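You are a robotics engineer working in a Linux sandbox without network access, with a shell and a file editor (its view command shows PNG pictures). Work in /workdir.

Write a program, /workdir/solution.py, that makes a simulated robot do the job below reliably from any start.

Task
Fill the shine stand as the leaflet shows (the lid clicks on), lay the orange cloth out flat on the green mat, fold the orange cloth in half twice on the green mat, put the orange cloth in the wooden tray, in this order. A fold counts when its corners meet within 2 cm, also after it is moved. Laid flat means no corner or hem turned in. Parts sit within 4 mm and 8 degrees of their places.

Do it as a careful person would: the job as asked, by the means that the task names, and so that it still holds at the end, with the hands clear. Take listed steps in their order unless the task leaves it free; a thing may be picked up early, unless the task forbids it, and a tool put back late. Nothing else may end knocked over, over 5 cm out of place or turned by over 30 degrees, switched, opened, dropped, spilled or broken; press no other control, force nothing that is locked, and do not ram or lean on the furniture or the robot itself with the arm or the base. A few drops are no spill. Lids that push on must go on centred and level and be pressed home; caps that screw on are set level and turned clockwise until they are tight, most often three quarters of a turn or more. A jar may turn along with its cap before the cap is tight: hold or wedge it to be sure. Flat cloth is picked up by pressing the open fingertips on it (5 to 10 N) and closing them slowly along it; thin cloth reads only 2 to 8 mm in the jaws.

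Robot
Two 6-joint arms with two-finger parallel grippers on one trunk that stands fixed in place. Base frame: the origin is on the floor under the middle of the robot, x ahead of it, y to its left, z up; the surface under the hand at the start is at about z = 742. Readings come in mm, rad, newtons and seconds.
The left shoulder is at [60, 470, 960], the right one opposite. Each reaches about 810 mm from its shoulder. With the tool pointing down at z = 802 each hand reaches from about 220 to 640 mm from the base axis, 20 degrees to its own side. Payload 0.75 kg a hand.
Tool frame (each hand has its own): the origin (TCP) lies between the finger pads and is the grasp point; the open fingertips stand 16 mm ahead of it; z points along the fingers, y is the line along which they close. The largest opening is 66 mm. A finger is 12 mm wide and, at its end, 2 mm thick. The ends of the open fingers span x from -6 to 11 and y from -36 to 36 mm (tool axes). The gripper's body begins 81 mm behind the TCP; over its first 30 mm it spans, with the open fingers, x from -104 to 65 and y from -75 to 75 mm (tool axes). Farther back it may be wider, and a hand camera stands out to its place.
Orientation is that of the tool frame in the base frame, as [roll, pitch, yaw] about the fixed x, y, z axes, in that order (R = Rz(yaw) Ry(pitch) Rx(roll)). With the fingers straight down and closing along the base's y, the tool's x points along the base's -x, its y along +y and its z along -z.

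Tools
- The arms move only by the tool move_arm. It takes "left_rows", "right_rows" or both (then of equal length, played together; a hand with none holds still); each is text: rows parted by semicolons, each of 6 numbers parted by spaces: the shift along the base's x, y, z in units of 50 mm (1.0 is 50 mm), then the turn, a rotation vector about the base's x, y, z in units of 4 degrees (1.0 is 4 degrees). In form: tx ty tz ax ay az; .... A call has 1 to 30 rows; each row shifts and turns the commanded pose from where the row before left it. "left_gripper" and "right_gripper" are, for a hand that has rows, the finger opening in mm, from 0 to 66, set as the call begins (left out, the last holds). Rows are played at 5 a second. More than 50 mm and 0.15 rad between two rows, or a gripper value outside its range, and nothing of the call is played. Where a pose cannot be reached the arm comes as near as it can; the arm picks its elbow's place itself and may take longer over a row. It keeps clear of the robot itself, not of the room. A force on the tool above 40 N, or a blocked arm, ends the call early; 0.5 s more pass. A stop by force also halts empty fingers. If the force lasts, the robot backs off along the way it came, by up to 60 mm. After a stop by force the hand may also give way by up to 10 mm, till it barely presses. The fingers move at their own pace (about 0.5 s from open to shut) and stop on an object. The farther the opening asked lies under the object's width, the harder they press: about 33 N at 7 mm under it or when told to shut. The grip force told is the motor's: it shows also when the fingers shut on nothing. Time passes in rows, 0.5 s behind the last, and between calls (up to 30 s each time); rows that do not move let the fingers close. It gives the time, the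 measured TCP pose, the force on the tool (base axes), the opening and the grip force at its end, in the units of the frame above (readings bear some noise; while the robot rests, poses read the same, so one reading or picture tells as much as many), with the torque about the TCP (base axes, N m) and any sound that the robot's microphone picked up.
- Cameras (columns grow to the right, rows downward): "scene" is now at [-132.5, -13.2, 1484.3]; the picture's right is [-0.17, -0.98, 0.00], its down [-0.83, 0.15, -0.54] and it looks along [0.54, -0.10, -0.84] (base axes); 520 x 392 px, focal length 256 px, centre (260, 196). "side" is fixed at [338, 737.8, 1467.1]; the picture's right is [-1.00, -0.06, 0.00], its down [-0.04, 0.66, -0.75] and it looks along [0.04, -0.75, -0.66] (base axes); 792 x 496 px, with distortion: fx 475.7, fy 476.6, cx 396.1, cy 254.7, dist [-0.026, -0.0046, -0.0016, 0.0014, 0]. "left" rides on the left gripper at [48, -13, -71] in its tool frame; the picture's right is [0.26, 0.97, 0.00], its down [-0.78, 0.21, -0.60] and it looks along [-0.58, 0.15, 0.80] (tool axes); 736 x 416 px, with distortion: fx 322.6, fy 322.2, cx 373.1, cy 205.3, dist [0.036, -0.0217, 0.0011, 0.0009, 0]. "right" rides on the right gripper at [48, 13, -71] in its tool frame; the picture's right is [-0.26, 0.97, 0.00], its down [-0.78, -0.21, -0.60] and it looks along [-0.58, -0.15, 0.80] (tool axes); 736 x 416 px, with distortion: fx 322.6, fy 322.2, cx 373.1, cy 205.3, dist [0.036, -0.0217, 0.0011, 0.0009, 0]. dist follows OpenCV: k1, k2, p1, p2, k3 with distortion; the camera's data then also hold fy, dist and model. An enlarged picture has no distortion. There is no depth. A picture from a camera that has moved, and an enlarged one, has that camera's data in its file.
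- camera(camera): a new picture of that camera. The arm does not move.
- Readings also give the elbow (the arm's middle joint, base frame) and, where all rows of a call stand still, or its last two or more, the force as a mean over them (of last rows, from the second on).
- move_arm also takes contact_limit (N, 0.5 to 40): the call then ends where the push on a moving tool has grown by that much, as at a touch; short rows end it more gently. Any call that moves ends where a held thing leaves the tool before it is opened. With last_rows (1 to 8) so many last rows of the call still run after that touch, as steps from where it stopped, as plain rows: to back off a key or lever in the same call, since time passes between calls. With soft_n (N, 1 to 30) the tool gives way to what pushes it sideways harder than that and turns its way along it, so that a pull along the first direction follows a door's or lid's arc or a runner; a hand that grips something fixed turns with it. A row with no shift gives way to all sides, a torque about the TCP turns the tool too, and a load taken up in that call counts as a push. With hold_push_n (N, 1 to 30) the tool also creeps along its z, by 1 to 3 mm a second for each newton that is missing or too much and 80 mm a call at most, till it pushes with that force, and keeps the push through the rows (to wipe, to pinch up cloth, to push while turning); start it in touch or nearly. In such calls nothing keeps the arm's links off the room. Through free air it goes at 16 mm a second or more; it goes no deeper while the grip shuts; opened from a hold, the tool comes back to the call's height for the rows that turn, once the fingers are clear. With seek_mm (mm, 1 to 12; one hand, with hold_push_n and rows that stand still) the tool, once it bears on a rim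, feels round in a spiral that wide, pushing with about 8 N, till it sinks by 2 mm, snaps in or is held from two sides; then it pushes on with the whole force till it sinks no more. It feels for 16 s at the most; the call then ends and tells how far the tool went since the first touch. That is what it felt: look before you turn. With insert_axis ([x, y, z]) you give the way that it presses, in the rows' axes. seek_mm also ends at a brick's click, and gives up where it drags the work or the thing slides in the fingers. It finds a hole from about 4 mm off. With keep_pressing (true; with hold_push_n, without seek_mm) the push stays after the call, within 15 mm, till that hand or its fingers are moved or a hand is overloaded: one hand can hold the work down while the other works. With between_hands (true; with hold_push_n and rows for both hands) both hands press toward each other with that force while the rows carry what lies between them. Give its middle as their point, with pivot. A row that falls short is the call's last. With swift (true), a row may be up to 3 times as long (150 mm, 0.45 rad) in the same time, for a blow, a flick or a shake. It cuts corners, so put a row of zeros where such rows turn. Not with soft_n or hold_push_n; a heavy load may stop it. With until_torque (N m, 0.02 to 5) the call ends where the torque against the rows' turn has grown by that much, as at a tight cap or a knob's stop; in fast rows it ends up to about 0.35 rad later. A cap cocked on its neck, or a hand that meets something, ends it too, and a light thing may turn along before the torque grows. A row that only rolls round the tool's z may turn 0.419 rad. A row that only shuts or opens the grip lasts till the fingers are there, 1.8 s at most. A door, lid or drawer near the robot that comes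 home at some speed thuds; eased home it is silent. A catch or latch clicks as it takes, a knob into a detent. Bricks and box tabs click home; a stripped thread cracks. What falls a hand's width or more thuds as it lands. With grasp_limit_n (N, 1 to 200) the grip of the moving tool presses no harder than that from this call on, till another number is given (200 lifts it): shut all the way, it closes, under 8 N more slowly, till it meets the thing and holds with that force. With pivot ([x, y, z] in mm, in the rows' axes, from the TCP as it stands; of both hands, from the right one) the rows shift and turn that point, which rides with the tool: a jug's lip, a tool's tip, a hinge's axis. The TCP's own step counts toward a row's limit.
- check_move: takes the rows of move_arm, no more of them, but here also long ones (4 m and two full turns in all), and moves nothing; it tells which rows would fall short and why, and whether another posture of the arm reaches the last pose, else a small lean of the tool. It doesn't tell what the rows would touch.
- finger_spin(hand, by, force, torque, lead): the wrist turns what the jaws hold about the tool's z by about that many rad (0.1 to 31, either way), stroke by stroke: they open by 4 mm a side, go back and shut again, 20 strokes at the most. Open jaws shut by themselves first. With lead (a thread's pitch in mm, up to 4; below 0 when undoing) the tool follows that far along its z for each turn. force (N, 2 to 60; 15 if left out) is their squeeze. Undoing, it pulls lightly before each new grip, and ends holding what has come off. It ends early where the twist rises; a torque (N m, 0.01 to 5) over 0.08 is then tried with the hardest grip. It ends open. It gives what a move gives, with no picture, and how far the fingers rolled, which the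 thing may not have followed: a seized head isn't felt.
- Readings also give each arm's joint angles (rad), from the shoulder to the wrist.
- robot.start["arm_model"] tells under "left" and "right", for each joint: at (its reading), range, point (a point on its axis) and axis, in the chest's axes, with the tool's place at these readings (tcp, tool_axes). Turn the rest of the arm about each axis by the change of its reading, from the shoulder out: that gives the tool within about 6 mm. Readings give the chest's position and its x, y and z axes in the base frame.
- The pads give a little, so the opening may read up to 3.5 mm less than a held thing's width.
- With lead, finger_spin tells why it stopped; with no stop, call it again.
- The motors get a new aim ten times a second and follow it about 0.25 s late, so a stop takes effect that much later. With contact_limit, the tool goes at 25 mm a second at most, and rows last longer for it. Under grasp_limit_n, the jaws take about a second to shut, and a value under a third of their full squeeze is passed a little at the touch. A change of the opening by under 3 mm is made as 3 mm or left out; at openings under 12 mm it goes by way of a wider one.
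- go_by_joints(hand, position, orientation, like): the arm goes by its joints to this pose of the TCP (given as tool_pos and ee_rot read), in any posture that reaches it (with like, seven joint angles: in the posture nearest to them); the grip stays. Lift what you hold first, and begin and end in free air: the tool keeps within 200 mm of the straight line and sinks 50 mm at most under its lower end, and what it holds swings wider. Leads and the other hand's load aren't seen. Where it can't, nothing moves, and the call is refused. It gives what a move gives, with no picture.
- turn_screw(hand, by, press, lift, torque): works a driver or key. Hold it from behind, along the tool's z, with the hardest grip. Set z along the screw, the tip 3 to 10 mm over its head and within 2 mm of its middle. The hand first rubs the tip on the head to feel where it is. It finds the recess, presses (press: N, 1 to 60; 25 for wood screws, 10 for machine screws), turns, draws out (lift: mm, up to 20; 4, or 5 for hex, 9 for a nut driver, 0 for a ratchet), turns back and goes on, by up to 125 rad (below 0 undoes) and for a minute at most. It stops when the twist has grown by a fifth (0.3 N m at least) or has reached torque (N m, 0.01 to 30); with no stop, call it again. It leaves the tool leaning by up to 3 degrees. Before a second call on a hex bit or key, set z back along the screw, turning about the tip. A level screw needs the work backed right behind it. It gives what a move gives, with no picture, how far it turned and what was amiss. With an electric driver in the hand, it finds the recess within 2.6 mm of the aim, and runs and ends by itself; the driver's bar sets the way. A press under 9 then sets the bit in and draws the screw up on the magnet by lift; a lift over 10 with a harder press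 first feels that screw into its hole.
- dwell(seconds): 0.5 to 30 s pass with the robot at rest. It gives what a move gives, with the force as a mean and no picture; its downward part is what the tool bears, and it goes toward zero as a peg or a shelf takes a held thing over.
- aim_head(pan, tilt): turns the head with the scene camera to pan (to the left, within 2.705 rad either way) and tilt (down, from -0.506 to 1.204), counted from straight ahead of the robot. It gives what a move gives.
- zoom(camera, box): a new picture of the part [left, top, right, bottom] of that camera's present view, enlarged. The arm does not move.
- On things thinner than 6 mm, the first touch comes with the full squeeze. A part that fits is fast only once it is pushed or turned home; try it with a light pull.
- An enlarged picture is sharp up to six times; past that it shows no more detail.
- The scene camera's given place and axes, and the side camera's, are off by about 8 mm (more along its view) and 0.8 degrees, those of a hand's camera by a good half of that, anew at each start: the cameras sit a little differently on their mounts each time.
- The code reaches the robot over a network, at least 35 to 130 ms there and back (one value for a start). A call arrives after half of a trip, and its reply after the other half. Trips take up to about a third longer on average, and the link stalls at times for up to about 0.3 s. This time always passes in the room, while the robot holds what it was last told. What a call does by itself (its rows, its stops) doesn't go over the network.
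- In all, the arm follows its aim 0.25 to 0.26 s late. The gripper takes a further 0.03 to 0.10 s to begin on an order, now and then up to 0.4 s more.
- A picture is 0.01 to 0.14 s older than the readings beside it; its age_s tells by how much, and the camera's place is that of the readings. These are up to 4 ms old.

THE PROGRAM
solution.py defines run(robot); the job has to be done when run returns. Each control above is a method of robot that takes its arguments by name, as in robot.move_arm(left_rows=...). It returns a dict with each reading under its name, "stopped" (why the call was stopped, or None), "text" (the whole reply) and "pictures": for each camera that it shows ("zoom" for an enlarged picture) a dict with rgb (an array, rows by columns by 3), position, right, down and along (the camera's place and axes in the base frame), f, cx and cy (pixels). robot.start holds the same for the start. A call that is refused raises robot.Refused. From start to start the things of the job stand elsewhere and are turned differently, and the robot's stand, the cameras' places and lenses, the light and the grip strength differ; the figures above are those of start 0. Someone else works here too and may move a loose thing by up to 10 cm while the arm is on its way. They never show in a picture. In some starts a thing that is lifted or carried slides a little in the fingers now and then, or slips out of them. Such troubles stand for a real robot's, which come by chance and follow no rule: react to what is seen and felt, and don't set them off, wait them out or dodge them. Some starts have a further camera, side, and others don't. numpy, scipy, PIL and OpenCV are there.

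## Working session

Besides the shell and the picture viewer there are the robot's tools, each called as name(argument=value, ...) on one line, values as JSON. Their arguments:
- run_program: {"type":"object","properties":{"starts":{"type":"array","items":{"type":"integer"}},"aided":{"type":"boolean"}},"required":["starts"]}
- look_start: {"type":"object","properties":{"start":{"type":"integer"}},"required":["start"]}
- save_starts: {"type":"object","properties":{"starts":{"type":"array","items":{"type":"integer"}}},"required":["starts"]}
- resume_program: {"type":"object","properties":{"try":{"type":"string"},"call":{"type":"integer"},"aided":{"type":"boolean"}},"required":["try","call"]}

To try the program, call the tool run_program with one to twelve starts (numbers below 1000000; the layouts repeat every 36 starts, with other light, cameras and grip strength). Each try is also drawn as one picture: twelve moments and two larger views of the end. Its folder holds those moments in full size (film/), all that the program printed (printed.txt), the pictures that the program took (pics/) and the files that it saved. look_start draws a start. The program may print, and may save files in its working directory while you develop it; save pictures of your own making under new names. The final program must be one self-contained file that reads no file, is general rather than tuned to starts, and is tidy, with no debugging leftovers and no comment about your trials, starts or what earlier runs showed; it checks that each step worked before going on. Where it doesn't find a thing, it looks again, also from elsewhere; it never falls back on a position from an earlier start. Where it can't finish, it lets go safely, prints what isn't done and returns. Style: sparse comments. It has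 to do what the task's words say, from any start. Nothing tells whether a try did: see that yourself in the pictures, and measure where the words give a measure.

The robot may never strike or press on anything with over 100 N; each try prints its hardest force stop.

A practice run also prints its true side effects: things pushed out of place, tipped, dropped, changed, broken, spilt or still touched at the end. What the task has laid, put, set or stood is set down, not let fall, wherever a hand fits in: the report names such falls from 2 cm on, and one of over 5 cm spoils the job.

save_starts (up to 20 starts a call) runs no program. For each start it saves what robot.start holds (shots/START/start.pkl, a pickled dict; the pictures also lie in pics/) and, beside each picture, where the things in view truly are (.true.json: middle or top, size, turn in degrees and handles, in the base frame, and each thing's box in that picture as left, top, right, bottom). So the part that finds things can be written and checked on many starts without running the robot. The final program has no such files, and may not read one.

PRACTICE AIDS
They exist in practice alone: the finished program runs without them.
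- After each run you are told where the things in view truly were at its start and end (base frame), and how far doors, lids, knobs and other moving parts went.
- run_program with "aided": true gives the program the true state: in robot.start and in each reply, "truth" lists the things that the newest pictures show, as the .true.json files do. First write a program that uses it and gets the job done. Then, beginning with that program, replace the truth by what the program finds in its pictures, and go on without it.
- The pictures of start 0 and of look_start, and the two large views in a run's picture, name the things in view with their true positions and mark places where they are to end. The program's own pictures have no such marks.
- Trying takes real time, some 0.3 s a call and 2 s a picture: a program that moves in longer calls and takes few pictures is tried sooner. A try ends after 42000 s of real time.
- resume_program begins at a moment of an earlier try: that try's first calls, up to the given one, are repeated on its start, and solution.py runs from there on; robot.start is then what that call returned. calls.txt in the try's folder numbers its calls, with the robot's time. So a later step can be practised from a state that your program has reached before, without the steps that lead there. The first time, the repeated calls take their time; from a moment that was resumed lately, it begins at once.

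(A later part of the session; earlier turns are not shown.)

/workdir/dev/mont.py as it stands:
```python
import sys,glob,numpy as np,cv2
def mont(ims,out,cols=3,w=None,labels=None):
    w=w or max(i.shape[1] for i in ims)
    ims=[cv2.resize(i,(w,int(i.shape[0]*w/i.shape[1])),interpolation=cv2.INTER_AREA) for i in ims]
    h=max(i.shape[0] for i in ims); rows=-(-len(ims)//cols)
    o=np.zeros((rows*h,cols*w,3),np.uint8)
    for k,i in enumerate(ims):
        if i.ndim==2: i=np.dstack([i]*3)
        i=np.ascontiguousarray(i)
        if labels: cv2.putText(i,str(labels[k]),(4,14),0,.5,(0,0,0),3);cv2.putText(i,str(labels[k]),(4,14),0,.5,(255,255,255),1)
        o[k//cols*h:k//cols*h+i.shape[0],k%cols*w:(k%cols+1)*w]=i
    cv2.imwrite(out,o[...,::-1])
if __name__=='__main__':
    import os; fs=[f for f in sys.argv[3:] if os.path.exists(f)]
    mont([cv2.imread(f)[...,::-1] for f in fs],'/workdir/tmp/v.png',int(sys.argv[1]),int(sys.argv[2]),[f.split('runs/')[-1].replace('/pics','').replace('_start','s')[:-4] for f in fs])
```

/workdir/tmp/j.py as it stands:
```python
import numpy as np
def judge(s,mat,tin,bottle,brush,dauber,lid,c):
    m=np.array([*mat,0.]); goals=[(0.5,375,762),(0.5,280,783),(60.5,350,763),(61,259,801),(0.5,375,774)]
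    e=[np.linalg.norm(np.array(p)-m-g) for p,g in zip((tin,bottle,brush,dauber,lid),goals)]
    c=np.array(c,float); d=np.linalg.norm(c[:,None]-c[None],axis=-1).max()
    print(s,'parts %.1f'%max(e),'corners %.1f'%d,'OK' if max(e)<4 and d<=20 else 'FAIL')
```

```bash
cd /workdir && PYTHONPATH=tmp python3 - <<'E'
from j import judge
judge(1033,(545,-150),(545,225,762),(545,131,783),(606,200,763),(606,109,801),(545,225,774),[[602,-416,752],[593,-418,746],[597,-420,747],[590,-420,750]])
judge(1034,(495,-100),(495,275,762),(496,181,783),(557,249,763),(555,159,801),(495,275,774),[[544,-368,752],[543,-372,746],[547,-371,747],[535,-374,750]])
judge(1035,(495,-100),(495,276,762),(496,181,783),(555,250,763),(556,159,801),(495,276,774),[[555,-378,752],[546,-379,746],[549,-379,747],[547,-387,750]])
judge(1036,(495,-100),(495,276,762),(496,181,783),(555,251,763),(555,159,801),(495,276,774),[[553,-372,751],[543,-373,746],[545,-374,747],[542,-376,750]])
judge(1037,(445,-150),(445,226,762),(445,131,783),(506,200,763),(506,108,801),(445,226,774),[[498,-416,751],[493,-421,746],[495,-423,747],[487,-423,749]])
judge(1038,(445,-100),(445,276,762),(446,180,783),(505,251,763),(505,160,801),(445,276,774),[[505,-377,752],[495,-375,746],[496,-376,747],[497,-390,750]])
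judge(1039,(495,-150),(495,226,762),(495,129,783),(556,201,763),(556,110,801),(495,226,774),[[547,-420,752],[542,-420,746],[544,-423,746],[534,-430,750]])
judge(1040,(595,-150),(595,226,762),(596,130,783),(655,200,763),(656,109,801),(595,226,774),[[652,-424,753],[648,-427,746],[651,-428,747],[638,-428,751]])
judge(1041,(495,-150),(495,225,762),(495,131,783),(557,199,763),(556,109,801),(495,225,774),[[558,-422,752],[546,-422,746],[548,-424,747],[547,-433,750]])
judge(1042,(495,-150),(495,226,762),(495,131,783),(555,201,763),(556,109,801),(495,226,774),[[553,-420,751],[544,-425,746],[545,-426,747],[540,-425,749]])
judge(1043,(495,-100),(496,275,762),(495,181,783),(555,251,763),(556,159,801),(496,275,774),[[556,-378,750],[549,-376,746],[550,-378,747],[542,-387,749]])
judge(1044,(495,-100),(495,275,762),(496,180,783),(556,250,763),(556,160,801),(495,275,774),[[552,-369,753],[546,-373,746],[547,-374,747],[540,-376,750]])
E
for s in $(seq 1033 1044); do echo "$s: $(cat runs/169_start$s/printed.txt | tr '\n' '|')"; done
```

```text
1033 parts 1.1 corners 12.8 OK
1034 parts 1.8 corners 12.7 OK
1035 parts 1.1 corners 12.2 OK
1036 parts 1.1 corners 11.7 OK
1037 parts 1.1 corners 13.2 OK
1038 parts 1.4 corners 15.7 OK
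1039 parts 1.1 corners 16.5 OK
1040 parts 1.1 corners 14.7 OK
1041 parts 1.8 corners 15.7 OK
1042 parts 1.1 corners 14.1 OK
1043 parts 1.1 corners 16.7 OK
1044 parts 1.0 corners 14.2 OK
1033: The job is done.|
1034: The job is done.|
1035: The job is done.|
1036: The job is done.|
1037: The job is done.|
1038: The job is done.|
1039: The job is done.|
1040: The job is done.|
1041: The job is done.|
1042: The job is done.|
1043: The job is done.|
1044: The job is done.|
```

run_program(starts=[1045,1046,1047,1048,1049,1050,1051,1052,1053,1054,1055,1056])

```text
start 1045: the program ran to its end; ended at 457 s after 305 calls; force stops 0; side effects: none; picture: runs/170_start1045/film.png
truly, at the start (base frame, mm): small wax tin middle [241.0, 160.0, 754.0], turned 138.0 degrees; white lotion bottle middle [260.0, 334.0, 775.0], turned 57.0 degrees; red shine brush middle [347.0, 161.0, 756.0], turned 128.0 degrees; dauber middle [355.0, 330.0, 797.0], turned -90.0 degrees; blue tin lid middle [252.0, 263.0, 745.0], turned 96.0 degrees; orange cloth middle [457.0, -59.0, 753.0], its own corners [[545.0, 43.0, 744.0], [607.0, -102.0, 743.0], [417.0, -199.0, 743.0], [280.0, 29.0, 743.0]], 52% lying open; green mat top [445.0, -100.0, 742.0], turned -90.0 degrees; wooden tray top [415.0, -450.0, 745.0], turned -90.0 degrees
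truly, at the end (base frame, mm): small wax tin middle [445.0, 276.0, 762.0], turned 122.0 degrees; white lotion bottle middle [445.0, 181.0, 783.0], turned 28.0 degrees; red shine brush middle [507.0, 249.0, 763.0], turned 90.0 degrees; dauber middle [506.0, 159.0, 801.0], turned -90.0 degrees; blue tin lid middle [445.0, 276.0, 774.0], turned 111.0 degrees; orange cloth middle [412.0, -444.0, 750.0], its own corners [[502.0, -370.0, 752.0], [496.0, -374.0, 746.0], [498.0, -376.0, 747.0], [490.0, -377.0, 749.0]], 26% lying open; green mat top [445.0, -100.0, 742.0], turned -90.0 degrees; wooden tray top [415.0, -450.0, 745.0], turned -90.0 degrees; steel shank middle [305.0, 450.0, 762.0], turned 0.0 degrees; pale heel lift middle [305.0, 541.0, 763.0], turned -90.0 degrees; cork filler middle [410.0, 450.0, 762.0], turned 0.0 degrees; dark heel lift middle [410.0, 541.0, 763.0], turned -90.0 degrees; wooden tray middle [415.0, -450.0, 753.0], turned -90.0 degrees; dark heel lift middle [305.0, 636.0, 763.0], turned -90.0 degrees; pale heel lift middle [410.0, 636.0, 763.0], turned -90.0 degrees; steel toe plate middle [516.0, 538.0, 761.0], turned -90.0 degrees
The job is done.

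start 1046: the program ran to its end; ended at 512 s after 338 calls; force stops 0; side effects: none; picture: runs/170_start1046/film.png
truly, at the start (base frame, mm): small wax tin middle [346.0, 220.0, 754.0], turned -91.0 degrees; white lotion bottle middle [277.0, 337.0, 775.0], turned 16.0 degrees; red shine brush middle [412.0, 205.0, 755.0], turned -93.0 degrees; dauber middle [405.0, 330.0, 797.0], turned -90.0 degrees; blue tin lid middle [487.0, 374.0, 745.0], turned 3.0 degrees; orange cloth middle [465.0, -57.0, 753.0], its own corners [[538.0, 55.0, 744.0], [622.0, -76.0, 743.0], [438.0, -206.0, 743.0], [276.0, 5.0, 743.0]], 52% lying open; green mat top [495.0, -100.0, 742.0], turned -90.0 degrees; wooden tray top [465.0, -450.0, 745.0], turned -90.0 degrees; cork filler middle [460.0, 450.0, 762.0], turned 0.0 degrees; steel shank middle [355.0, 450.0, 762.0], turned 0.0 degrees; dark heel lift middle [460.0, 541.0, 763.0], turned -90.0 degrees; pale heel lift middle [355.0, 541.0, 763.0], turned -90.0 degrees; steel toe plate middle [566.0, 538.0, 761.0], turned -90.0 degrees; pale heel lift middle [460.0, 636.0, 763.0], turned -90.0 degrees; dark heel lift middle [355.0, 636.0, 763.0], turned -90.0 degrees; wooden tray middle [465.0, -450.0, 753.0], turned -90.0 degrees
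truly, at the end (base frame, mm): small wax tin middle [495.0, 275.0, 762.0], turned -77.0 degrees; white lotion bottle middle [496.0, 180.0, 783.0], turned 16.0 degrees; red shine brush middle [556.0, 250.0, 763.0], turned -90.0 degrees; dauber middle [556.0, 159.0, 801.0], turned -105.0 degrees; blue tin lid middle [495.0, 275.0, 774.0], turned -72.0 degrees; orange cloth middle [459.0, -441.0, 750.0], its own corners [[546.0, -365.0, 751.0], [543.0, -370.0, 746.0], [547.0, -372.0, 746.0], [538.0, -371.0, 750.0]], 25% lying open; green mat top [495.0, -100.0, 742.0], turned -90.0 degrees; wooden tray top [465.0, -450.0, 745.0], turned -90.0 degrees; steel shank middle [355.0, 450.0, 762.0], turned 0.0 degrees; pale heel lift middle [355.0, 541.0, 763.0], turned -90.0 degrees; cork filler middle [460.0, 450.0, 762.0], turned 0.0 degrees; dark heel lift middle [355.0, 636.0, 763.0], turned -90.0 degrees; dark heel lift middle [460.0, 541.0, 763.0], turned -90.0 degrees; wooden tray middle [465.0, -450.0, 753.0], turned -90.0 degrees; pale heel lift middle [460.0, 636.0, 763.0], turned -90.0 degrees; steel toe plate middle [566.0, 538.0, 761.0], turned -90.0 degrees
The job is done.

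start 1047: the program ran to its end; ended at 457 s after 305 calls; force stops 0; side effects: none; picture: runs/170_start1047/film.png
truly, at the start (base frame, mm): small wax tin middle [305.0, 183.0, 754.0], turned 148.0 degrees; white lotion bottle middle [502.0, 366.0, 775.0], turned 154.0 degrees; red shine brush middle [406.0, 233.0, 755.0], turned -81.0 degrees; dauber middle [405.0, 330.0, 797.0], turned -90.0 degrees; blue tin lid middle [332.0, 305.0, 745.0], turned -2.0 degrees; orange cloth middle [461.0, -102.0, 753.0], its own corners [[550.0, -2.0, 744.0], [613.0, -147.0, 743.0], [410.0, -242.0, 743.0], [287.0, -8.0, 743.0]], 52% lying open; green mat top [495.0, -100.0, 742.0], turned -90.0 degrees; wooden tray top [465.0, -450.0, 745.0], turned -90.0 degrees; steel shank middle [355.0, 450.0, 762.0], turned 0.0 degrees; cork filler middle [460.0, 450.0, 762.0], turned 0.0 degrees; pale heel lift middle [355.0, 541.0, 763.0], turned -90.0 degrees; dark heel lift middle [460.0, 541.0, 763.0], turned -90.0 degrees
truly, at the end (base frame, mm): small wax tin middle [495.0, 274.0, 762.0], turned 174.0 degrees; white lotion bottle middle [495.0, 180.0, 783.0], turned 139.0 degrees; red shine brush middle [555.0, 251.0, 763.0], turned -90.0 degrees; dauber middle [556.0, 159.0, 801.0], turned -104.0 degrees; blue tin lid middle [495.0, 274.0, 774.0], turned -3.0 degrees; orange cloth middle [463.0, -447.0, 750.0], its own corners [[557.0, -376.0, 751.0], [547.0, -379.0, 746.0], [548.0, -379.0, 748.0], [545.0, -384.0, 749.0]], 26% lying open; green mat top [495.0, -100.0, 742.0], turned -90.0 degrees; wooden tray top [465.0, -450.0, 745.0], turned -90.0 degrees; steel shank middle [355.0, 450.0, 762.0], turned 0.0 degrees; pale heel lift middle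 [355.0, 541.0, 763.0], turned -90.0 degrees; cork filler middle [460.0, 450.0, 762.0], turned 0.0 degrees; dark heel lift middle [355.0, 636.0, 763.0], turned -90.0 degrees; dark heel lift middle [460.0, 541.0, 763.0], turned -90.0 degrees; wooden tray middle [465.0, -450.0, 753.0], turned -90.0 degrees; pale heel lift middle [460.0, 636.0, 763.0], turned -90.0 degrees; steel toe plate middle [566.0, 538.0, 761.0], turned -90.0 degrees
The job is done.

start 1048: the program ran to its end; ended at 449 s after 290 calls; force stops 0; side effects: none; picture: runs/170_start1048/film.png
truly, at the start (base frame, mm): small wax tin middle [480.0, 358.0, 754.0], turned 55.0 degrees; white lotion bottle middle [297.0, 305.0, 775.0], turned -129.0 degrees; red shine brush middle [370.0, 193.0, 755.0], turned 87.0 degrees; dauber middle [405.0, 330.0, 797.0], turned -90.0 degrees; blue tin lid middle [298.0, 380.0, 745.0], turned 7.0 degrees; orange cloth middle [519.0, -73.0, 753.0], its own corners [[587.0, 42.0, 745.0], [676.0, -89.0, 743.0], [500.0, -219.0, 743.0], [331.0, -14.0, 743.0]], 52% lying open; green mat top [495.0, -100.0, 742.0], turned -90.0 degrees; wooden tray top [465.0, -450.0, 745.0], turned -90.0 degrees; steel shank middle [355.0, 450.0, 762.0], turned 0.0 degrees; cork filler middle [460.0, 450.0, 762.0], turned 0.0 degrees; pale heel lift middle [355.0, 541.0, 763.0], turned -90.0 degrees; dark heel lift middle [460.0, 541.0, 763.0], turned -90.0 degrees
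truly, at the end (base frame, mm): small wax tin middle [495.0, 276.0, 762.0], turned -50.0 degrees; white lotion bottle middle [496.0, 180.0, 783.0], turned -127.0 degrees; red shine brush middle [556.0, 250.0, 763.0], turned 90.0 degrees; dauber middle [556.0, 159.0, 801.0], turned -105.0 degrees; blue tin lid middle [495.0, 276.0, 774.0], turned 52.0 degrees; orange cloth middle [460.0, -447.0, 750.0], its own corners [[547.0, -371.0, 753.0], [542.0, -373.0, 746.0], [545.0, -374.0, 747.0], [534.0, -376.0, 751.0]], 26% lying open; green mat top [495.0, -100.0, 742.0], turned -90.0 degrees; wooden tray top [465.0, -450.0, 745.0], turned -90.0 degrees; steel shank middle [355.0, 450.0, 762.0], turned 0.0 degrees; pale heel lift middle [355.0, 541.0, 763.0], turned -90.0 degrees; cork filler middle [460.0, 450.0, 762.0], turned 0.0 degrees; dark heel lift middle [355.0, 636.0, 763.0], turned -90.0 degrees; dark heel lift middle [460.0, 541.0, 763.0], turned -90.0 degrees; wooden tray middle [465.0, -450.0, 753.0], turned -90.0 degrees; pale heel lift middle [460.0, 636.0, 763.0], turned -90.0 degrees; steel toe plate middle [566.0, 538.0, 761.0], turned -90.0 degrees
The job is done.

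start 1049: the program ran to its end; ended at 497 s after 313 calls; force stops 0; side effects: none; picture: runs/170_start1049/film.png
truly, at the start (base frame, mm): small wax tin middle [346.0, 110.0, 754.0], turned 154.0 degrees; white lotion bottle middle [350.0, 237.0, 775.0], turned -147.0 degrees; red shine brush middle [446.0, 107.0, 756.0], turned 115.0 degrees; dauber middle [455.0, 280.0, 797.0], turned -90.0 degrees; blue tin lid middle [590.0, 302.0, 745.0], turned -35.0 degrees; orange cloth middle [527.0, -128.0, 753.0], its own corners [[588.0, -11.0, 744.0], [685.0, -136.0, 743.0], [512.0, -275.0, 743.0], [336.0, -83.0, 743.0]], 51% lying open; green mat top [545.0, -150.0, 742.0], turned -90.0 degrees; wooden tray top [515.0, -500.0, 745.0], turned -90.0 degrees; steel shank middle [405.0, 400.0, 762.0], turned 0.0 degrees; cork filler middle [510.0, 400.0, 762.0], turned 0.0 degrees; wooden tray middle [515.0, -500.0, 753.0], turned -90.0 degrees; pale heel lift middle [405.0, 491.0, 763.0], turned -90.0 degrees
truly, at the end (base frame, mm): small wax tin middle [545.0, 226.0, 762.0], turned -169.0 degrees; white lotion bottle middle [545.0, 131.0, 783.0], turned -132.0 degrees; red shine brush middle [607.0, 199.0, 763.0], turned 90.0 degrees; dauber middle [606.0, 109.0, 801.0], turned -91.0 degrees; blue tin lid middle [545.0, 226.0, 774.0], turned 10.0 degrees; orange cloth middle [511.0, -495.0, 750.0], its own corners [[604.0, -427.0, 752.0], [593.0, -429.0, 746.0], [600.0, -429.0, 746.0], [591.0, -430.0, 751.0]], 25% lying open; green mat top [545.0, -150.0, 742.0], turned -90.0 degrees; wooden tray top [515.0, -500.0, 745.0], turned -90.0 degrees; pale heel lift middle [405.0, 491.0, 763.0], turned -90.0 degrees; steel shank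 middle [405.0, 400.0, 762.0], turned 0.0 degrees; dark heel lift middle [405.0, 586.0, 763.0], turned -90.0 degrees; dark heel lift middle [510.0, 491.0, 763.0], turned -90.0 degrees; cork filler middle [510.0, 400.0, 762.0], turned 0.0 degrees; wooden tray middle [515.0, -500.0, 753.0], turned -90.0 degrees; pale heel lift middle [510.0, 586.0, 763.0], turned -90.0 degrees; steel toe plate middle [616.0, 488.0, 761.0], turned -90.0 degrees
The job is done.

start 1050: the program ran to its end; ended at 456 s after 306 calls; force stops 0; side effects: none; picture: runs/170_start1050/film.png
truly, at the start (base frame, mm): small wax tin middle [318.0, 138.0, 756.0], turned -92.0 degrees; white lotion bottle middle [314.0, 367.0, 775.0], turned -25.0 degrees; red shine brush middle [323.0, 255.0, 755.0], turned 140.0 degrees; dauber middle [405.0, 330.0, 797.0], turned -90.0 degrees; blue tin lid middle [543.0, 363.0, 745.0], turned -177.0 degrees; orange cloth middle [486.0, -140.0, 753.0], its own corners [[595.0, -63.0, 744.0], [622.0, -219.0, 743.0], [403.0, -266.0, 743.0], [335.0, -11.0, 743.0]], 52% lying open; green mat top [495.0, -100.0, 742.0], turned -90.0 degrees; wooden tray top [465.0, -450.0, 745.0], turned -90.0 degrees; steel shank middle [355.0, 450.0, 762.0], turned 0.0 degrees; cork filler middle [460.0, 450.0, 762.0], turned 0.0 degrees
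truly, at the end (base frame, mm): small wax tin middle [495.0, 275.0, 762.0], turned -77.0 degrees; white lotion bottle middle [496.0, 180.0, 783.0], turned -39.0 degrees; red shine brush middle [556.0, 251.0, 763.0], turned 90.0 degrees; dauber middle [556.0, 159.0, 801.0], turned -106.0 degrees; blue tin lid middle [495.0, 275.0, 774.0], turned -147.0 degrees; orange cloth middle [462.0, -446.0, 750.0], its own corners [[552.0, -371.0, 751.0], [545.0, -374.0, 746.0], [547.0, -375.0, 747.0], [542.0, -381.0, 749.0]], 26% lying open; green mat top [495.0, -100.0, 742.0], turned -90.0 degrees; wooden tray top [465.0, -450.0, 745.0], turned -90.0 degrees; steel shank middle [355.0, 450.0, 762.0], turned 0.0 degrees; pale heel lift middle [355.0, 541.0, 763.0], turned -90.0 degrees; cork filler middle [460.0, 450.0, 762.0], turned 0.0 degrees; dark heel lift middle [355.0, 636.0, 763.0], turned -90.0 degrees; dark heel lift middle [460.0, 541.0, 763.0], turned -90.0 degrees; wooden tray middle [465.0, -450.0, 753.0], turned -90.0 degrees; pale heel lift middle [460.0, 636.0, 763.0], turned -90.0 degrees; steel toe plate middle [566.0, 538.0, 761.0], turned -90.0 degrees
The job is done.

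start 1051: the program ran to its end; ended at 518 s after 325 calls; force stops 0; side effects: none; picture: runs/170_start1051/film.png
truly, at the start (base frame, mm): small wax tin middle [250.0, 124.0, 754.0], turned -81.0 degrees; white lotion bottle middle [274.0, 306.0, 775.0], turned 52.0 degrees; red shine brush middle [348.0, 125.0, 755.0], turned 99.0 degrees; dauber middle [355.0, 280.0, 797.0], turned -90.0 degrees; blue tin lid middle [246.0, 223.0, 745.0], turned 100.0 degrees; orange cloth middle [448.0, -109.0, 753.0], its own corners [[516.0, 4.0, 744.0], [603.0, -128.0, 743.0], [424.0, -259.0, 743.0], [261.0, -54.0, 743.0]], 51% lying open; green mat top [445.0, -150.0, 742.0], turned -90.0 degrees; wooden tray top [415.0, -500.0, 745.0], turned -90.0 degrees; steel shank middle [305.0, 400.0, 762.0], turned 0.0 degrees; cork filler middle [410.0, 400.0, 762.0], turned 0.0 degrees; wooden tray middle [415.0, -500.0, 753.0], turned -90.0 degrees; pale heel lift middle [305.0, 491.0, 763.0], turned -90.0 degrees; dark heel lift middle [410.0, 491.0, 763.0], turned -90.0 degrees
truly, at the end (base frame, mm): small wax tin middle [445.0, 225.0, 762.0], turned 163.0 degrees; white lotion bottle middle [444.0, 131.0, 783.0], turned 53.0 degrees; red shine brush middle [506.0, 200.0, 763.0], turned 90.0 degrees; dauber middle [506.0, 109.0, 801.0], turned -107.0 degrees; blue tin lid middle [445.0, 225.0, 774.0], turned 145.0 degrees; orange cloth middle [410.0, -492.0, 751.0], its own corners [[500.0, -421.0, 753.0], [485.0, -418.0, 746.0], [497.0, -421.0, 746.0], [488.0, -423.0, 751.0]], 25% lying open; green mat top [445.0, -150.0, 742.0], turned -90.0 degrees; wooden tray top [415.0, -500.0, 745.0], turned -90.0 degrees; pale heel lift middle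 [305.0, 491.0, 763.0], turned -90.0 degrees; steel shank middle [305.0, 400.0, 762.0], turned 0.0 degrees; dark heel lift middle [305.0, 586.0, 763.0], turned -90.0 degrees; dark heel lift middle [410.0, 491.0, 763.0], turned -90.0 degrees; wooden tray middle [415.0, -500.0, 753.0], turned -90.0 degrees; cork filler middle [410.0, 400.0, 762.0], turned 0.0 degrees; pale heel lift middle [410.0, 586.0, 763.0], turned -90.0 degrees; steel toe plate middle [516.0, 488.0, 761.0], turned -90.0 degrees
The job is done.

start 1052: the program ran to its end; ended at 488 s after 302 calls; force stops 0; side effects: none; picture: runs/170_start1052/film.png
truly, at the start (base frame, mm): small wax tin middle [295.0, 96.0, 754.0], turned 152.0 degrees; white lotion bottle middle [288.0, 283.0, 775.0], turned -95.0 degrees; red shine brush middle [386.0, 135.0, 755.0], turned 112.0 degrees; dauber middle [405.0, 230.0, 797.0], turned -90.0 degrees; blue tin lid middle [295.0, 210.0, 745.0], turned -87.0 degrees; orange cloth middle [543.0, -167.0, 753.0], its own corners [[643.0, -81.0, 744.0], [688.0, -232.0, 743.0], [471.0, -297.0, 743.0], [381.0, -54.0, 743.0]], 52% lying open; green mat top [495.0, -200.0, 742.0], turned -90.0 degrees; wooden tray top [465.0, -550.0, 745.0], turned -90.0 degrees; wooden tray middle [465.0, -550.0, 753.0], turned -90.0 degrees; steel shank middle [355.0, 350.0, 762.0], turned 0.0 degrees; cork filler middle [460.0, 350.0, 762.0], turned 0.0 degrees
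truly, at the end (base frame, mm): small wax tin middle [495.0, 176.0, 762.0], turned -175.0 degrees; white lotion bottle middle [495.0, 81.0, 783.0], turned -125.0 degrees; red shine brush middle [555.0, 151.0, 763.0], turned 90.0 degrees; dauber middle [556.0, 59.0, 801.0], turned -105.0 degrees; blue tin lid middle [495.0, 176.0, 774.0], turned -176.0 degrees; orange cloth middle [461.0, -543.0, 750.0], its own corners [[551.0, -467.0, 751.0], [541.0, -470.0, 746.0], [542.0, -474.0, 747.0], [538.0, -470.0, 749.0]], 25% lying open; green mat top [495.0, -200.0, 742.0], turned -90.0 degrees; wooden tray top [465.0, -550.0, 745.0], turned -90.0 degrees; pale heel lift middle [355.0, 441.0, 763.0], turned -90.0 degrees; dark heel lift middle [355.0, 536.0, 763.0], turned -90.0 degrees; steel shank middle [355.0, 350.0, 762.0], turned 0.0 degrees; dark heel lift middle [460.0, 441.0, 763.0], turned -90.0 degrees; pale heel lift middle [460.0, 536.0, 763.0], turned -90.0 degrees; wooden tray middle [465.0, -550.0, 753.0], turned -90.0 degrees; cork filler middle [460.0, 350.0, 762.0], turned 0.0 degrees; steel toe plate middle [566.0, 438.0, 761.0], turned -90.0 degrees
The job is done.

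start 1053: the program ran to its end; ended at 478 s after 299 calls; force stops 0; side effects: none; picture: runs/170_start1053/film.png
truly, at the start (base frame, mm): small wax tin middle [344.0, 170.0, 754.0], turned -172.0 degrees; white lotion bottle middle [506.0, 380.0, 775.0], turned -176.0 degrees; red shine brush middle [409.0, 196.0, 755.0], turned -93.0 degrees; dauber middle [405.0, 330.0, 797.0], turned -90.0 degrees; blue tin lid middle [342.0, 270.0, 745.0], turned 82.0 degrees; orange cloth middle [488.0, -37.0, 753.0], its own corners [[560.0, 77.0, 744.0], [645.0, -59.0, 743.0], [465.0, -181.0, 743.0], [301.0, 25.0, 743.0]], 52% lying open; green mat top [495.0, -100.0, 742.0], turned -90.0 degrees; wooden tray top [465.0, -450.0, 745.0], turned -90.0 degrees; steel shank middle [355.0, 450.0, 762.0], turned 0.0 degrees; cork filler middle [460.0, 450.0, 762.0], turned 0.0 degrees; pale heel lift middle [355.0, 541.0, 763.0], turned -90.0 degrees; dark heel lift middle [460.0, 541.0, 763.0], turned -90.0 degrees
truly, at the end (base frame, mm): small wax tin middle [495.0, 275.0, 762.0], turned -172.0 degrees; white lotion bottle middle [495.0, 181.0, 783.0], turned 169.0 degrees; red shine brush middle [557.0, 250.0, 763.0], turned -90.0 degrees; dauber middle [556.0, 158.0, 801.0], turned -90.0 degrees; blue tin lid middle [495.0, 275.0, 774.0], turned 51.0 degrees; orange cloth middle [462.0, -446.0, 750.0], its own corners [[554.0, -373.0, 753.0], [546.0, -378.0, 746.0], [551.0, -378.0, 747.0], [543.0, -378.0, 751.0]], 26% lying open; green mat top [495.0, -100.0, 742.0], turned -90.0 degrees; wooden tray top [465.0, -450.0, 745.0], turned -90.0 degrees; steel shank middle [355.0, 450.0, 762.0], turned 0.0 degrees; pale heel lift middle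 [355.0, 541.0, 763.0], turned -90.0 degrees; dark heel lift middle [355.0, 636.0, 763.0], turned -90.0 degrees; cork filler middle [460.0, 450.0, 762.0], turned 0.0 degrees; dark heel lift middle [460.0, 541.0, 763.0], turned -90.0 degrees; wooden tray middle [465.0, -450.0, 753.0], turned -90.0 degrees; pale heel lift middle [460.0, 636.0, 763.0], turned -90.0 degrees; steel toe plate middle [566.0, 538.0, 761.0], turned -90.0 degrees
The job is done.

start 1054: the program ran to its end; ended at 477 s after 296 calls; force stops 0; side effects: none; picture: runs/170_start1054/film.png
truly, at the start (base frame, mm): small wax tin middle [313.0, 166.0, 754.0], turned 143.0 degrees; white lotion bottle middle [367.0, 383.0, 775.0], turned 167.0 degrees; red shine brush middle [405.0, 229.0, 755.0], turned -80.0 degrees; dauber middle [405.0, 330.0, 797.0], turned -90.0 degrees; blue tin lid middle [320.0, 289.0, 745.0], turned -137.0 degrees; orange cloth middle [512.0, -77.0, 753.0], its own corners [[587.0, 33.0, 743.0], [668.0, -104.0, 743.0], [482.0, -224.0, 743.0], [328.0, -10.0, 745.0]], 52% lying open; green mat top [495.0, -100.0, 742.0], turned -90.0 degrees; wooden tray top [465.0, -450.0, 745.0], turned -90.0 degrees; steel shank middle [355.0, 450.0, 762.0], turned 0.0 degrees; cork filler middle [460.0, 450.0, 762.0], turned 0.0 degrees; pale heel lift middle [355.0, 541.0, 763.0], turned -90.0 degrees; dark heel lift middle [460.0, 541.0, 763.0], turned -90.0 degrees
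truly, at the end (base frame, mm): small wax tin middle [495.0, 276.0, 762.0], turned 158.0 degrees; white lotion bottle middle [495.0, 181.0, 783.0], turned 163.0 degrees; red shine brush middle [555.0, 251.0, 763.0], turned -90.0 degrees; dauber middle [556.0, 159.0, 801.0], turned -90.0 degrees; blue tin lid middle [495.0, 276.0, 774.0], turned -152.0 degrees; orange cloth middle [461.0, -448.0, 750.0], its own corners [[551.0, -372.0, 750.0], [543.0, -376.0, 746.0], [544.0, -376.0, 747.0], [538.0, -381.0, 749.0]], 26% lying open; green mat top [495.0, -100.0, 742.0], turned -90.0 degrees; wooden tray top [465.0, -450.0, 745.0], turned -90.0 degrees; steel shank middle [355.0, 450.0, 762.0], turned 0.0 degrees; pale heel lift middle [355.0, 541.0, 763.0], turned -90.0 degrees; dark heel lift middle [355.0, 636.0, 763.0], turned -90.0 degrees; cork filler middle [460.0, 450.0, 762.0], turned 0.0 degrees; dark heel lift middle [460.0, 541.0, 763.0], turned -90.0 degrees; wooden tray middle [465.0, -450.0, 753.0], turned -90.0 degrees; pale heel lift middle [460.0, 636.0, 763.0], turned -90.0 degrees; steel toe plate middle [566.0, 538.0, 761.0], turned -90.0 degrees
The job is done.

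start 1055: the program ran to its end; ended at 448 s after 301 calls; force stops 0; side effects: none; picture: runs/170_start1055/film.png
truly, at the start (base frame, mm): small wax tin middle [325.0, 147.0, 754.0], turned -152.0 degrees; white lotion bottle middle [306.0, 364.0, 775.0], turned -131.0 degrees; red shine brush middle [414.0, 207.0, 755.0], turned -83.0 degrees; dauber middle [405.0, 330.0, 797.0], turned -90.0 degrees; blue tin lid middle [334.0, 255.0, 745.0], turned 135.0 degrees; orange cloth middle [540.0, -94.0, 752.0], its own corners [[645.0, -12.0, 744.0], [682.0, -166.0, 743.0], [461.0, -225.0, 743.0], [384.0, 28.0, 743.0]], 53% lying open; green mat top [495.0, -100.0, 742.0], turned -90.0 degrees; wooden tray top [465.0, -450.0, 745.0], turned -90.0 degrees; steel shank middle [355.0, 450.0, 762.0], turned 0.0 degrees; cork filler middle [460.0, 450.0, 762.0], turned 0.0 degrees; pale heel lift middle [355.0, 541.0, 763.0], turned -90.0 degrees; dark heel lift middle [460.0, 541.0, 763.0], turned -90.0 degrees; wooden tray middle [465.0, -450.0, 753.0], turned -90.0 degrees
truly, at the end (base frame, mm): small wax tin middle [495.0, 276.0, 762.0], turned -140.0 degrees; white lotion bottle middle [495.0, 180.0, 783.0], turned -131.0 degrees; red shine brush middle [555.0, 250.0, 763.0], turned -90.0 degrees; dauber middle [556.0, 159.0, 801.0], turned -105.0 degrees; blue tin lid middle [495.0, 276.0, 774.0], turned 150.0 degrees; orange cloth middle [464.0, -444.0, 750.0], its own corners [[558.0, -378.0, 753.0], [549.0, -377.0, 746.0], [554.0, -378.0, 746.0], [545.0, -381.0, 751.0]], 25% lying open; green mat top [495.0, -100.0, 742.0], turned -90.0 degrees; wooden tray top [465.0, -450.0, 745.0], turned -90.0 degrees; steel shank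 middle [355.0, 450.0, 762.0], turned 0.0 degrees; pale heel lift middle [355.0, 541.0, 763.0], turned -90.0 degrees; cork filler middle [460.0, 450.0, 762.0], turned 0.0 degrees; dark heel lift middle [355.0, 636.0, 763.0], turned -90.0 degrees; dark heel lift middle [460.0, 541.0, 763.0], turned -90.0 degrees; wooden tray middle [465.0, -450.0, 753.0], turned -90.0 degrees; pale heel lift middle [460.0, 636.0, 763.0], turned -90.0 degrees; steel toe plate middle [566.0, 538.0, 761.0], turned -90.0 degrees
The job is done.

start 1056: the program ran to its end; ended at 476 s after 304 calls; force stops 0; side effects: none; picture: runs/170_start1056/film.png
truly, at the start (base frame, mm): small wax tin middle [349.0, 92.0, 754.0], turned -71.0 degrees; white lotion bottle middle [372.0, 274.0, 775.0], turned 178.0 degrees; red shine brush middle [445.0, 120.0, 755.0], turned -109.0 degrees; dauber middle [455.0, 230.0, 797.0], turned -90.0 degrees; blue tin lid middle [451.0, 293.0, 745.0], turned 69.0 degrees; orange cloth middle [505.0, -187.0, 753.0], its own corners [[593.0, -87.0, 744.0], [657.0, -232.0, 743.0], [455.0, -328.0, 743.0], [330.0, -96.0, 743.0]], 52% lying open; green mat top [545.0, -200.0, 742.0], turned -90.0 degrees; wooden tray top [515.0, -550.0, 745.0], turned -90.0 degrees; steel shank middle [405.0, 350.0, 762.0], turned 0.0 degrees; cork filler middle [510.0, 350.0, 762.0], turned 0.0 degrees; pale heel lift middle [405.0, 441.0, 763.0], turned -90.0 degrees
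truly, at the end (base frame, mm): small wax tin middle [545.0, 176.0, 762.0], turned -52.0 degrees; white lotion bottle middle [546.0, 80.0, 783.0], turned 134.0 degrees; red shine brush middle [607.0, 151.0, 763.0], turned 90.0 degrees; dauber middle [606.0, 59.0, 801.0], turned -105.0 degrees; blue tin lid middle [545.0, 176.0, 774.0], turned 143.0 degrees; orange cloth middle [513.0, -541.0, 750.0], its own corners [[605.0, -469.0, 749.0], [596.0, -471.0, 746.0], [598.0, -474.0, 747.0], [595.0, -477.0, 749.0]], 25% lying open; green mat top [545.0, -200.0, 742.0], turned -90.0 degrees; wooden tray top [515.0, -550.0, 745.0], turned -90.0 degrees; pale heel lift middle [405.0, 441.0, 763.0], turned -90.0 degrees; dark heel lift middle [405.0, 536.0, 763.0], turned -90.0 degrees; steel shank middle [405.0, 350.0, 762.0], turned 0.0 degrees; dark heel lift middle [510.0, 441.0, 763.0], turned -90.0 degrees; pale heel lift middle [510.0, 536.0, 763.0], turned -90.0 degrees; cork filler middle [510.0, 350.0, 762.0], turned 0.0 degrees; wooden tray middle [515.0, -550.0, 753.0], turned -90.0 degrees; steel toe plate middle [616.0, 438.0, 761.0], turned -90.0 degrees
The job is done.
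```

```bash
cd /workdir && cmp solution.py dev/solution_168.py && cmp solution.py runs/170_start1056/solution.py && echo same && PYTHONPATH=tmp python3 - <<'E'
from j import judge
judge(1045,(445,-100),(445,276,762),(445,181,783),(507,249,763),(506,159,801),(445,276,774),[[502,-370,752],[496,-374,746],[498,-376,747],[490,-377,749]])
judge(1046,(495,-100),(495,275,762),(496,180,783),(556,250,763),(556,159,801),(495,275,774),[[546,-365,751],[543,-370,746],[547,-372,746],[538,-371,750]])
judge(1047,(495,-100),(495,274,762),(495,180,783),(555,251,763),(556,159,801),(495,274,774),[[557,-376,751],[547,-379,746],[548,-379,748],[545,-384,749]])
judge(1048,(495,-100),(495,276,762),(496,180,783),(556,250,763),(556,159,801),(495,276,774),[[547,-371,753],[542,-373,746],[545,-374,747],[534,-376,751]])
judge(1049,(545,-150),(545,226,762),(545,131,783),(607,199,763),(606,109,801),(545,226,774),[[604,-427,752],[593,-429,746],[600,-429,746],[591,-430,751]])
judge(1050,(495,-100),(495,275,762),(496,180,783),(556,251,763),(556,159,801),(495,275,774),[[552,-371,751],[545,-374,746],[547,-375,747],[542,-381,749]])
judge(1051,(445,-150),(445,225,762),(444,131,783),(506,200,763),(506,109,801),(445,225,774),[[500,-421,753],[485,-418,746],[497,-421,746],[488,-423,751]])
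judge(1052,(495,-200),(495,176,762),(495,81,783),(555,151,763),(556,59,801),(495,176,774),[[551,-467,751],[541,-470,746],[542,-474,747],[538,-470,749]])
judge(1053,(495,-100),(495,275,762),(495,181,783),(557,250,763),(556,158,801),(495,275,774),[[554,-373,753],[546,-378,746],[551,-378,747],[543,-378,751]])
judge(1054,(495,-100),(495,276,762),(495,181,783),(555,251,763),(556,159,801),(495,276,774),[[551,-372,750],[543,-376,746],[544,-376,747],[538,-381,749]])
judge(1055,(495,-100),(495,276,762),(495,180,783),(555,250,763),(556,159,801),(495,276,774),[[558,-378,753],[549,-377,746],[554,-378,746],[545,-381,751]])
judge(1056,(545,-200),(545,176,762),(546,80,783),(607,151,763),(606,59,801),(545,176,774),[[605,-469,749],[596,-471,746],[598,-474,747],[595,-477,749]])
E
for s in $(seq 1045 1056); do echo "$s: $(cat runs/170_start$s/printed.txt | tr '\n' '|')"; done
grep -n "print(" solution.py | cut -c1-150; grep -nE "open\(|pickle|imread|imwrite|np\.load|truth|DEV" solution.py; grep -n "^import\|^from" solution.py; grep -n "#" solution.py | grep -iE "start [0-9]|run [0-9]|trial|tried|earlier run"
```

```text
same
1045 parts 1.8 corners 14.2 OK
1046 parts 0.5 corners 10.0 OK
1047 parts 1.1 corners 14.6 OK
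1048 parts 1.1 corners 14.1 OK
1049 parts 1.8 corners 13.4 OK
1050 parts 1.1 corners 14.3 OK
1051 parts 1.8 corners 16.8 OK
1052 parts 1.1 corners 13.5 OK
1053 parts 1.5 corners 12.2 OK
1054 parts 1.1 corners 15.8 OK
1055 parts 1.1 corners 13.5 OK
1056 parts 1.8 corners 12.8 OK
1045: The job is done.|
1046: The job is done.|
1047: The job is done.|
1048: The job is done.|
1049: The job is done.|
1050: The job is done.|
1051: The job is done.|
1052: The job is done.|
1053: The job is done.|
1054: The job is done.|
1055: The job is done.|
1056: The job is done.|
1976:                print("Trying again:", miss)
2085:        print("Going on, though a corner of the cloth does not lie quite flat.")
2299:                print("Laying the cloth out again:", mishap)
2368:                print("Trying again:", mishap)
2406:        print("The job is done.")
2408:        print("Stopped: %s. Not done: %s." % (trouble, "; ".join(to_do)))
2:import copy
3:from contextlib import suppress
4:from itertools import cycle, product
6:import cv2
7:import numpy as np
8:from scipy import ndimage
9:from scipy.optimize import least_squares
10:from scipy.spatial.transform import Rotation
```

```bash
cd /workdir && fs=""; for s in $(seq 1045 1056); do fs="$fs $(ls runs/170_start$s/pics/*_zoom.png | tail -1)"; done; python3 dev/mont.py 4 330 $fs
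```

```text
(no output)
```

View /workdir/tmp/v.png

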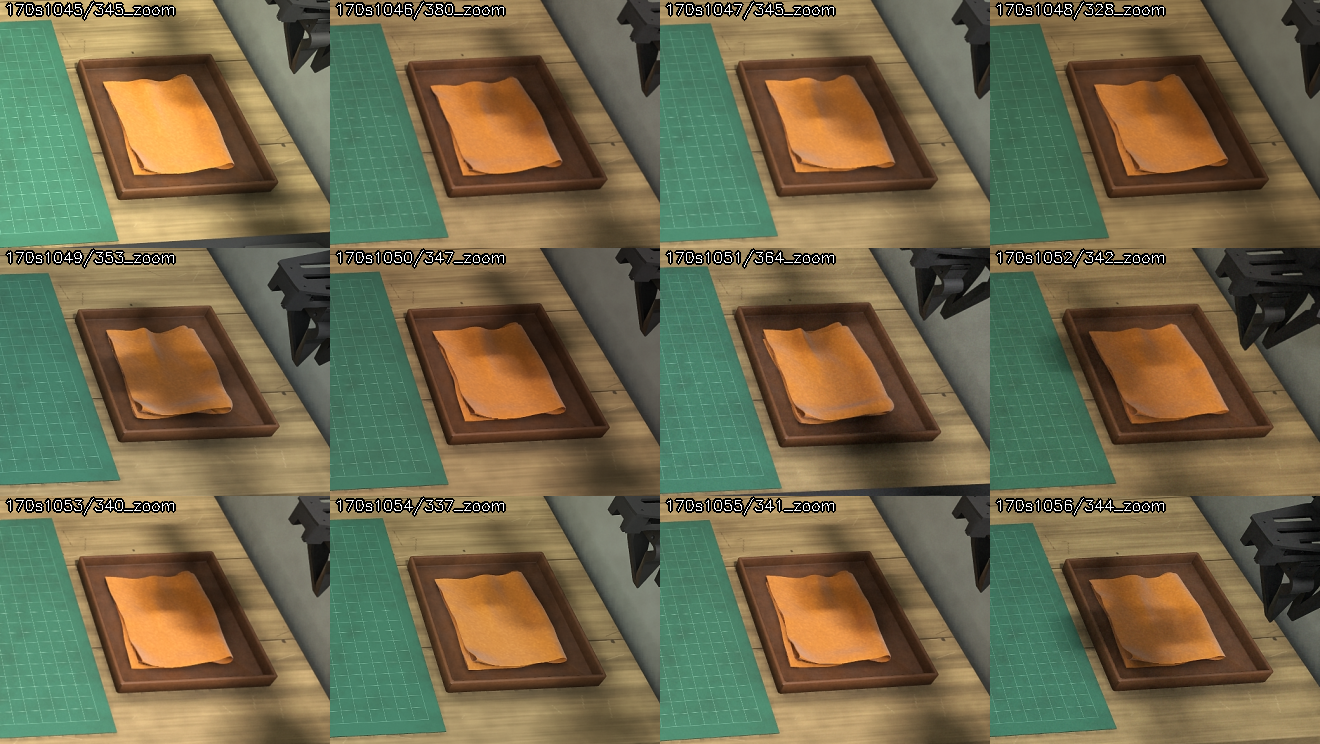

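```bash
cd /workdir && sed -n '/def fill(self/,$p' src/fill.py | grep -v "# DEV"; grep -n "jump" src/fill.py src/calib.py | cut -c1-140; for d in runs/168_* runs/169_* runs/170_*; do echo "${d#*start} $(awk '$4=="go_by_joints" && $2>8 && $2<300 {printf "%s@%ds ", $1, $2}' $d/calls.txt) | left pics $(ls $d/pics | grep -c '_left.png')"; done
```

```text
    def fill(self):
        self.find_stand()
        for part in self.parts:
            if not any(self.put(part, attempt > 0) for attempt in range(10)):
                raise Trouble("the %s could not be set in its place" % part.kind.name)
1021  | left pics 26
1022  | left pics 26
1023  | left pics 27
1024  | left pics 34
1025  | left pics 26
1026  | left pics 26
1027  | left pics 26
1028  | left pics 27
1029  | left pics 26
1030  | left pics 30
1031  | left pics 28
1032  | left pics 27
1033  | left pics 33
1034  | left pics 26
1035  | left pics 30
1036  | left pics 31
1037  | left pics 29
1038  | left pics 26
1039 184@258s  | left pics 26
1040  | left pics 27
1041  | left pics 26
1042  | left pics 29
1043  | left pics 31
1044  | left pics 26
1045  | left pics 26
1046  | left pics 33
1047  | left pics 26
1048  | left pics 26
1049  | left pics 29
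1050  | left pics 26
1051  | left pics 33
1052 171@253s 182@270s  | left pics 26
1053  | left pics 26
1054  | left pics 26
1055  | left pics 26
1056 182@267s  | left pics 26
```

```bash
cd /workdir && sed -n '/^class Filling/,$p' src/fill.py | grep -v "# DEV" | sed -n '/def put(self/,/def fill(self/p'; sed -n '/^class Filling/,$p' src/fill.py | grep -v "# DEV" | grep -n "def "
```

```text
    def put(self, part, again):
        """One attempt to set the part in its seat, or else to right it; tells whether it sits there now."""
        rig, arm = self.rig, self.arm
        self.survey(part, again)
        planned = self.plan(part)
        if part is self.brush and not (planned or part.fallen) and norm(part.pose.p - self.goal(part).p) < 15:
            self.rub_in(part)
            view = hand_view(rig, arm)
            self.withdraw(20)
            return self.checked(part, view)
        grip, goal = planned or self.plan_righting(part)
        grip, snaps = self.take(part, grip), rig.snaps
        if grip and not planned:
            self.set_aside(part, grip, goal)
        if not (grip and planned):
            self.withdraw(part.rise + 20 * part.fallen)
            return False
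        grip, home = self.carry(part, grip, goal, part.depth)
        if self.holding and not home:
            back = part.stood if part.fallen else part.pose
            self.carry(part, grip, back, HOLDER_DEPTH if part is self.dauber else 3)
        if self.holding:
            rig.move({arm: [arm.pose]}, rows=2, push=-2 * UP)
            rig.move({arm: [arm.aim]}, grip=min(66, part.width + 10), free=False)
        rig.move({arm: [arm.eased(arm.aim.shifted(part.rise * UP), 6)]}, step=12, rest=3, free=False)
        if home and part is self.lid:
            part.pose = goal
            self.press_lid(snaps)
            home = rig.snaps > snaps
        view = hand_view(rig, arm)
        self.withdraw(20)
        return home and self.checked(part, view)

    def fill(self):
2:    def __init__(self, rig, mat):
15:    def solids(self, but=None):
18:    def close_views(self, point):
23:    def head_view(self, point, radius):
28:    def outlooks(self):
37:    def locate(self, part, view, half):
49:    def locate_leaning(self, overview):
63:    def locate_ajar(self, overview):
75:    def changes(self, part, overview, others):
85:    def locate_fallen(self, part, overview, found):
110:    def survey(self, first, doubtful=False):
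121:    def find_stand(self):
139:    def goal(self, part):
144:    def plan(self, part):
152:    def merit(self, tool, points, solids, least=-np.inf):
162:    def roomiest(self, part, goal):
180:    def free_spots(self, solids):
185:    def plan_righting(self, part):
212:    def turned_clear(self, part, goal, grip):
219:    def travel(self, goal, points, solids, **options):
233:    def withdraw(self, rise):
241:    def holding(self):
244:    def take(self, part, grip):
273:    def set_aside(self, part, grip, goal):
285:    def in_hand(self, part, grip):
300:    def insert(self, tool, depth):
323:    def carry(self, part, grip, goal, depth):
339:    def tips_on(self, part):
345:    def rub_in(self, part):
357:    def press_lid(self, snaps):
368:    def sits(self, part, goal, views):
380:    def checked(self, part, view):
388:    def put(self, part, again):
421:    def fill(self):
```

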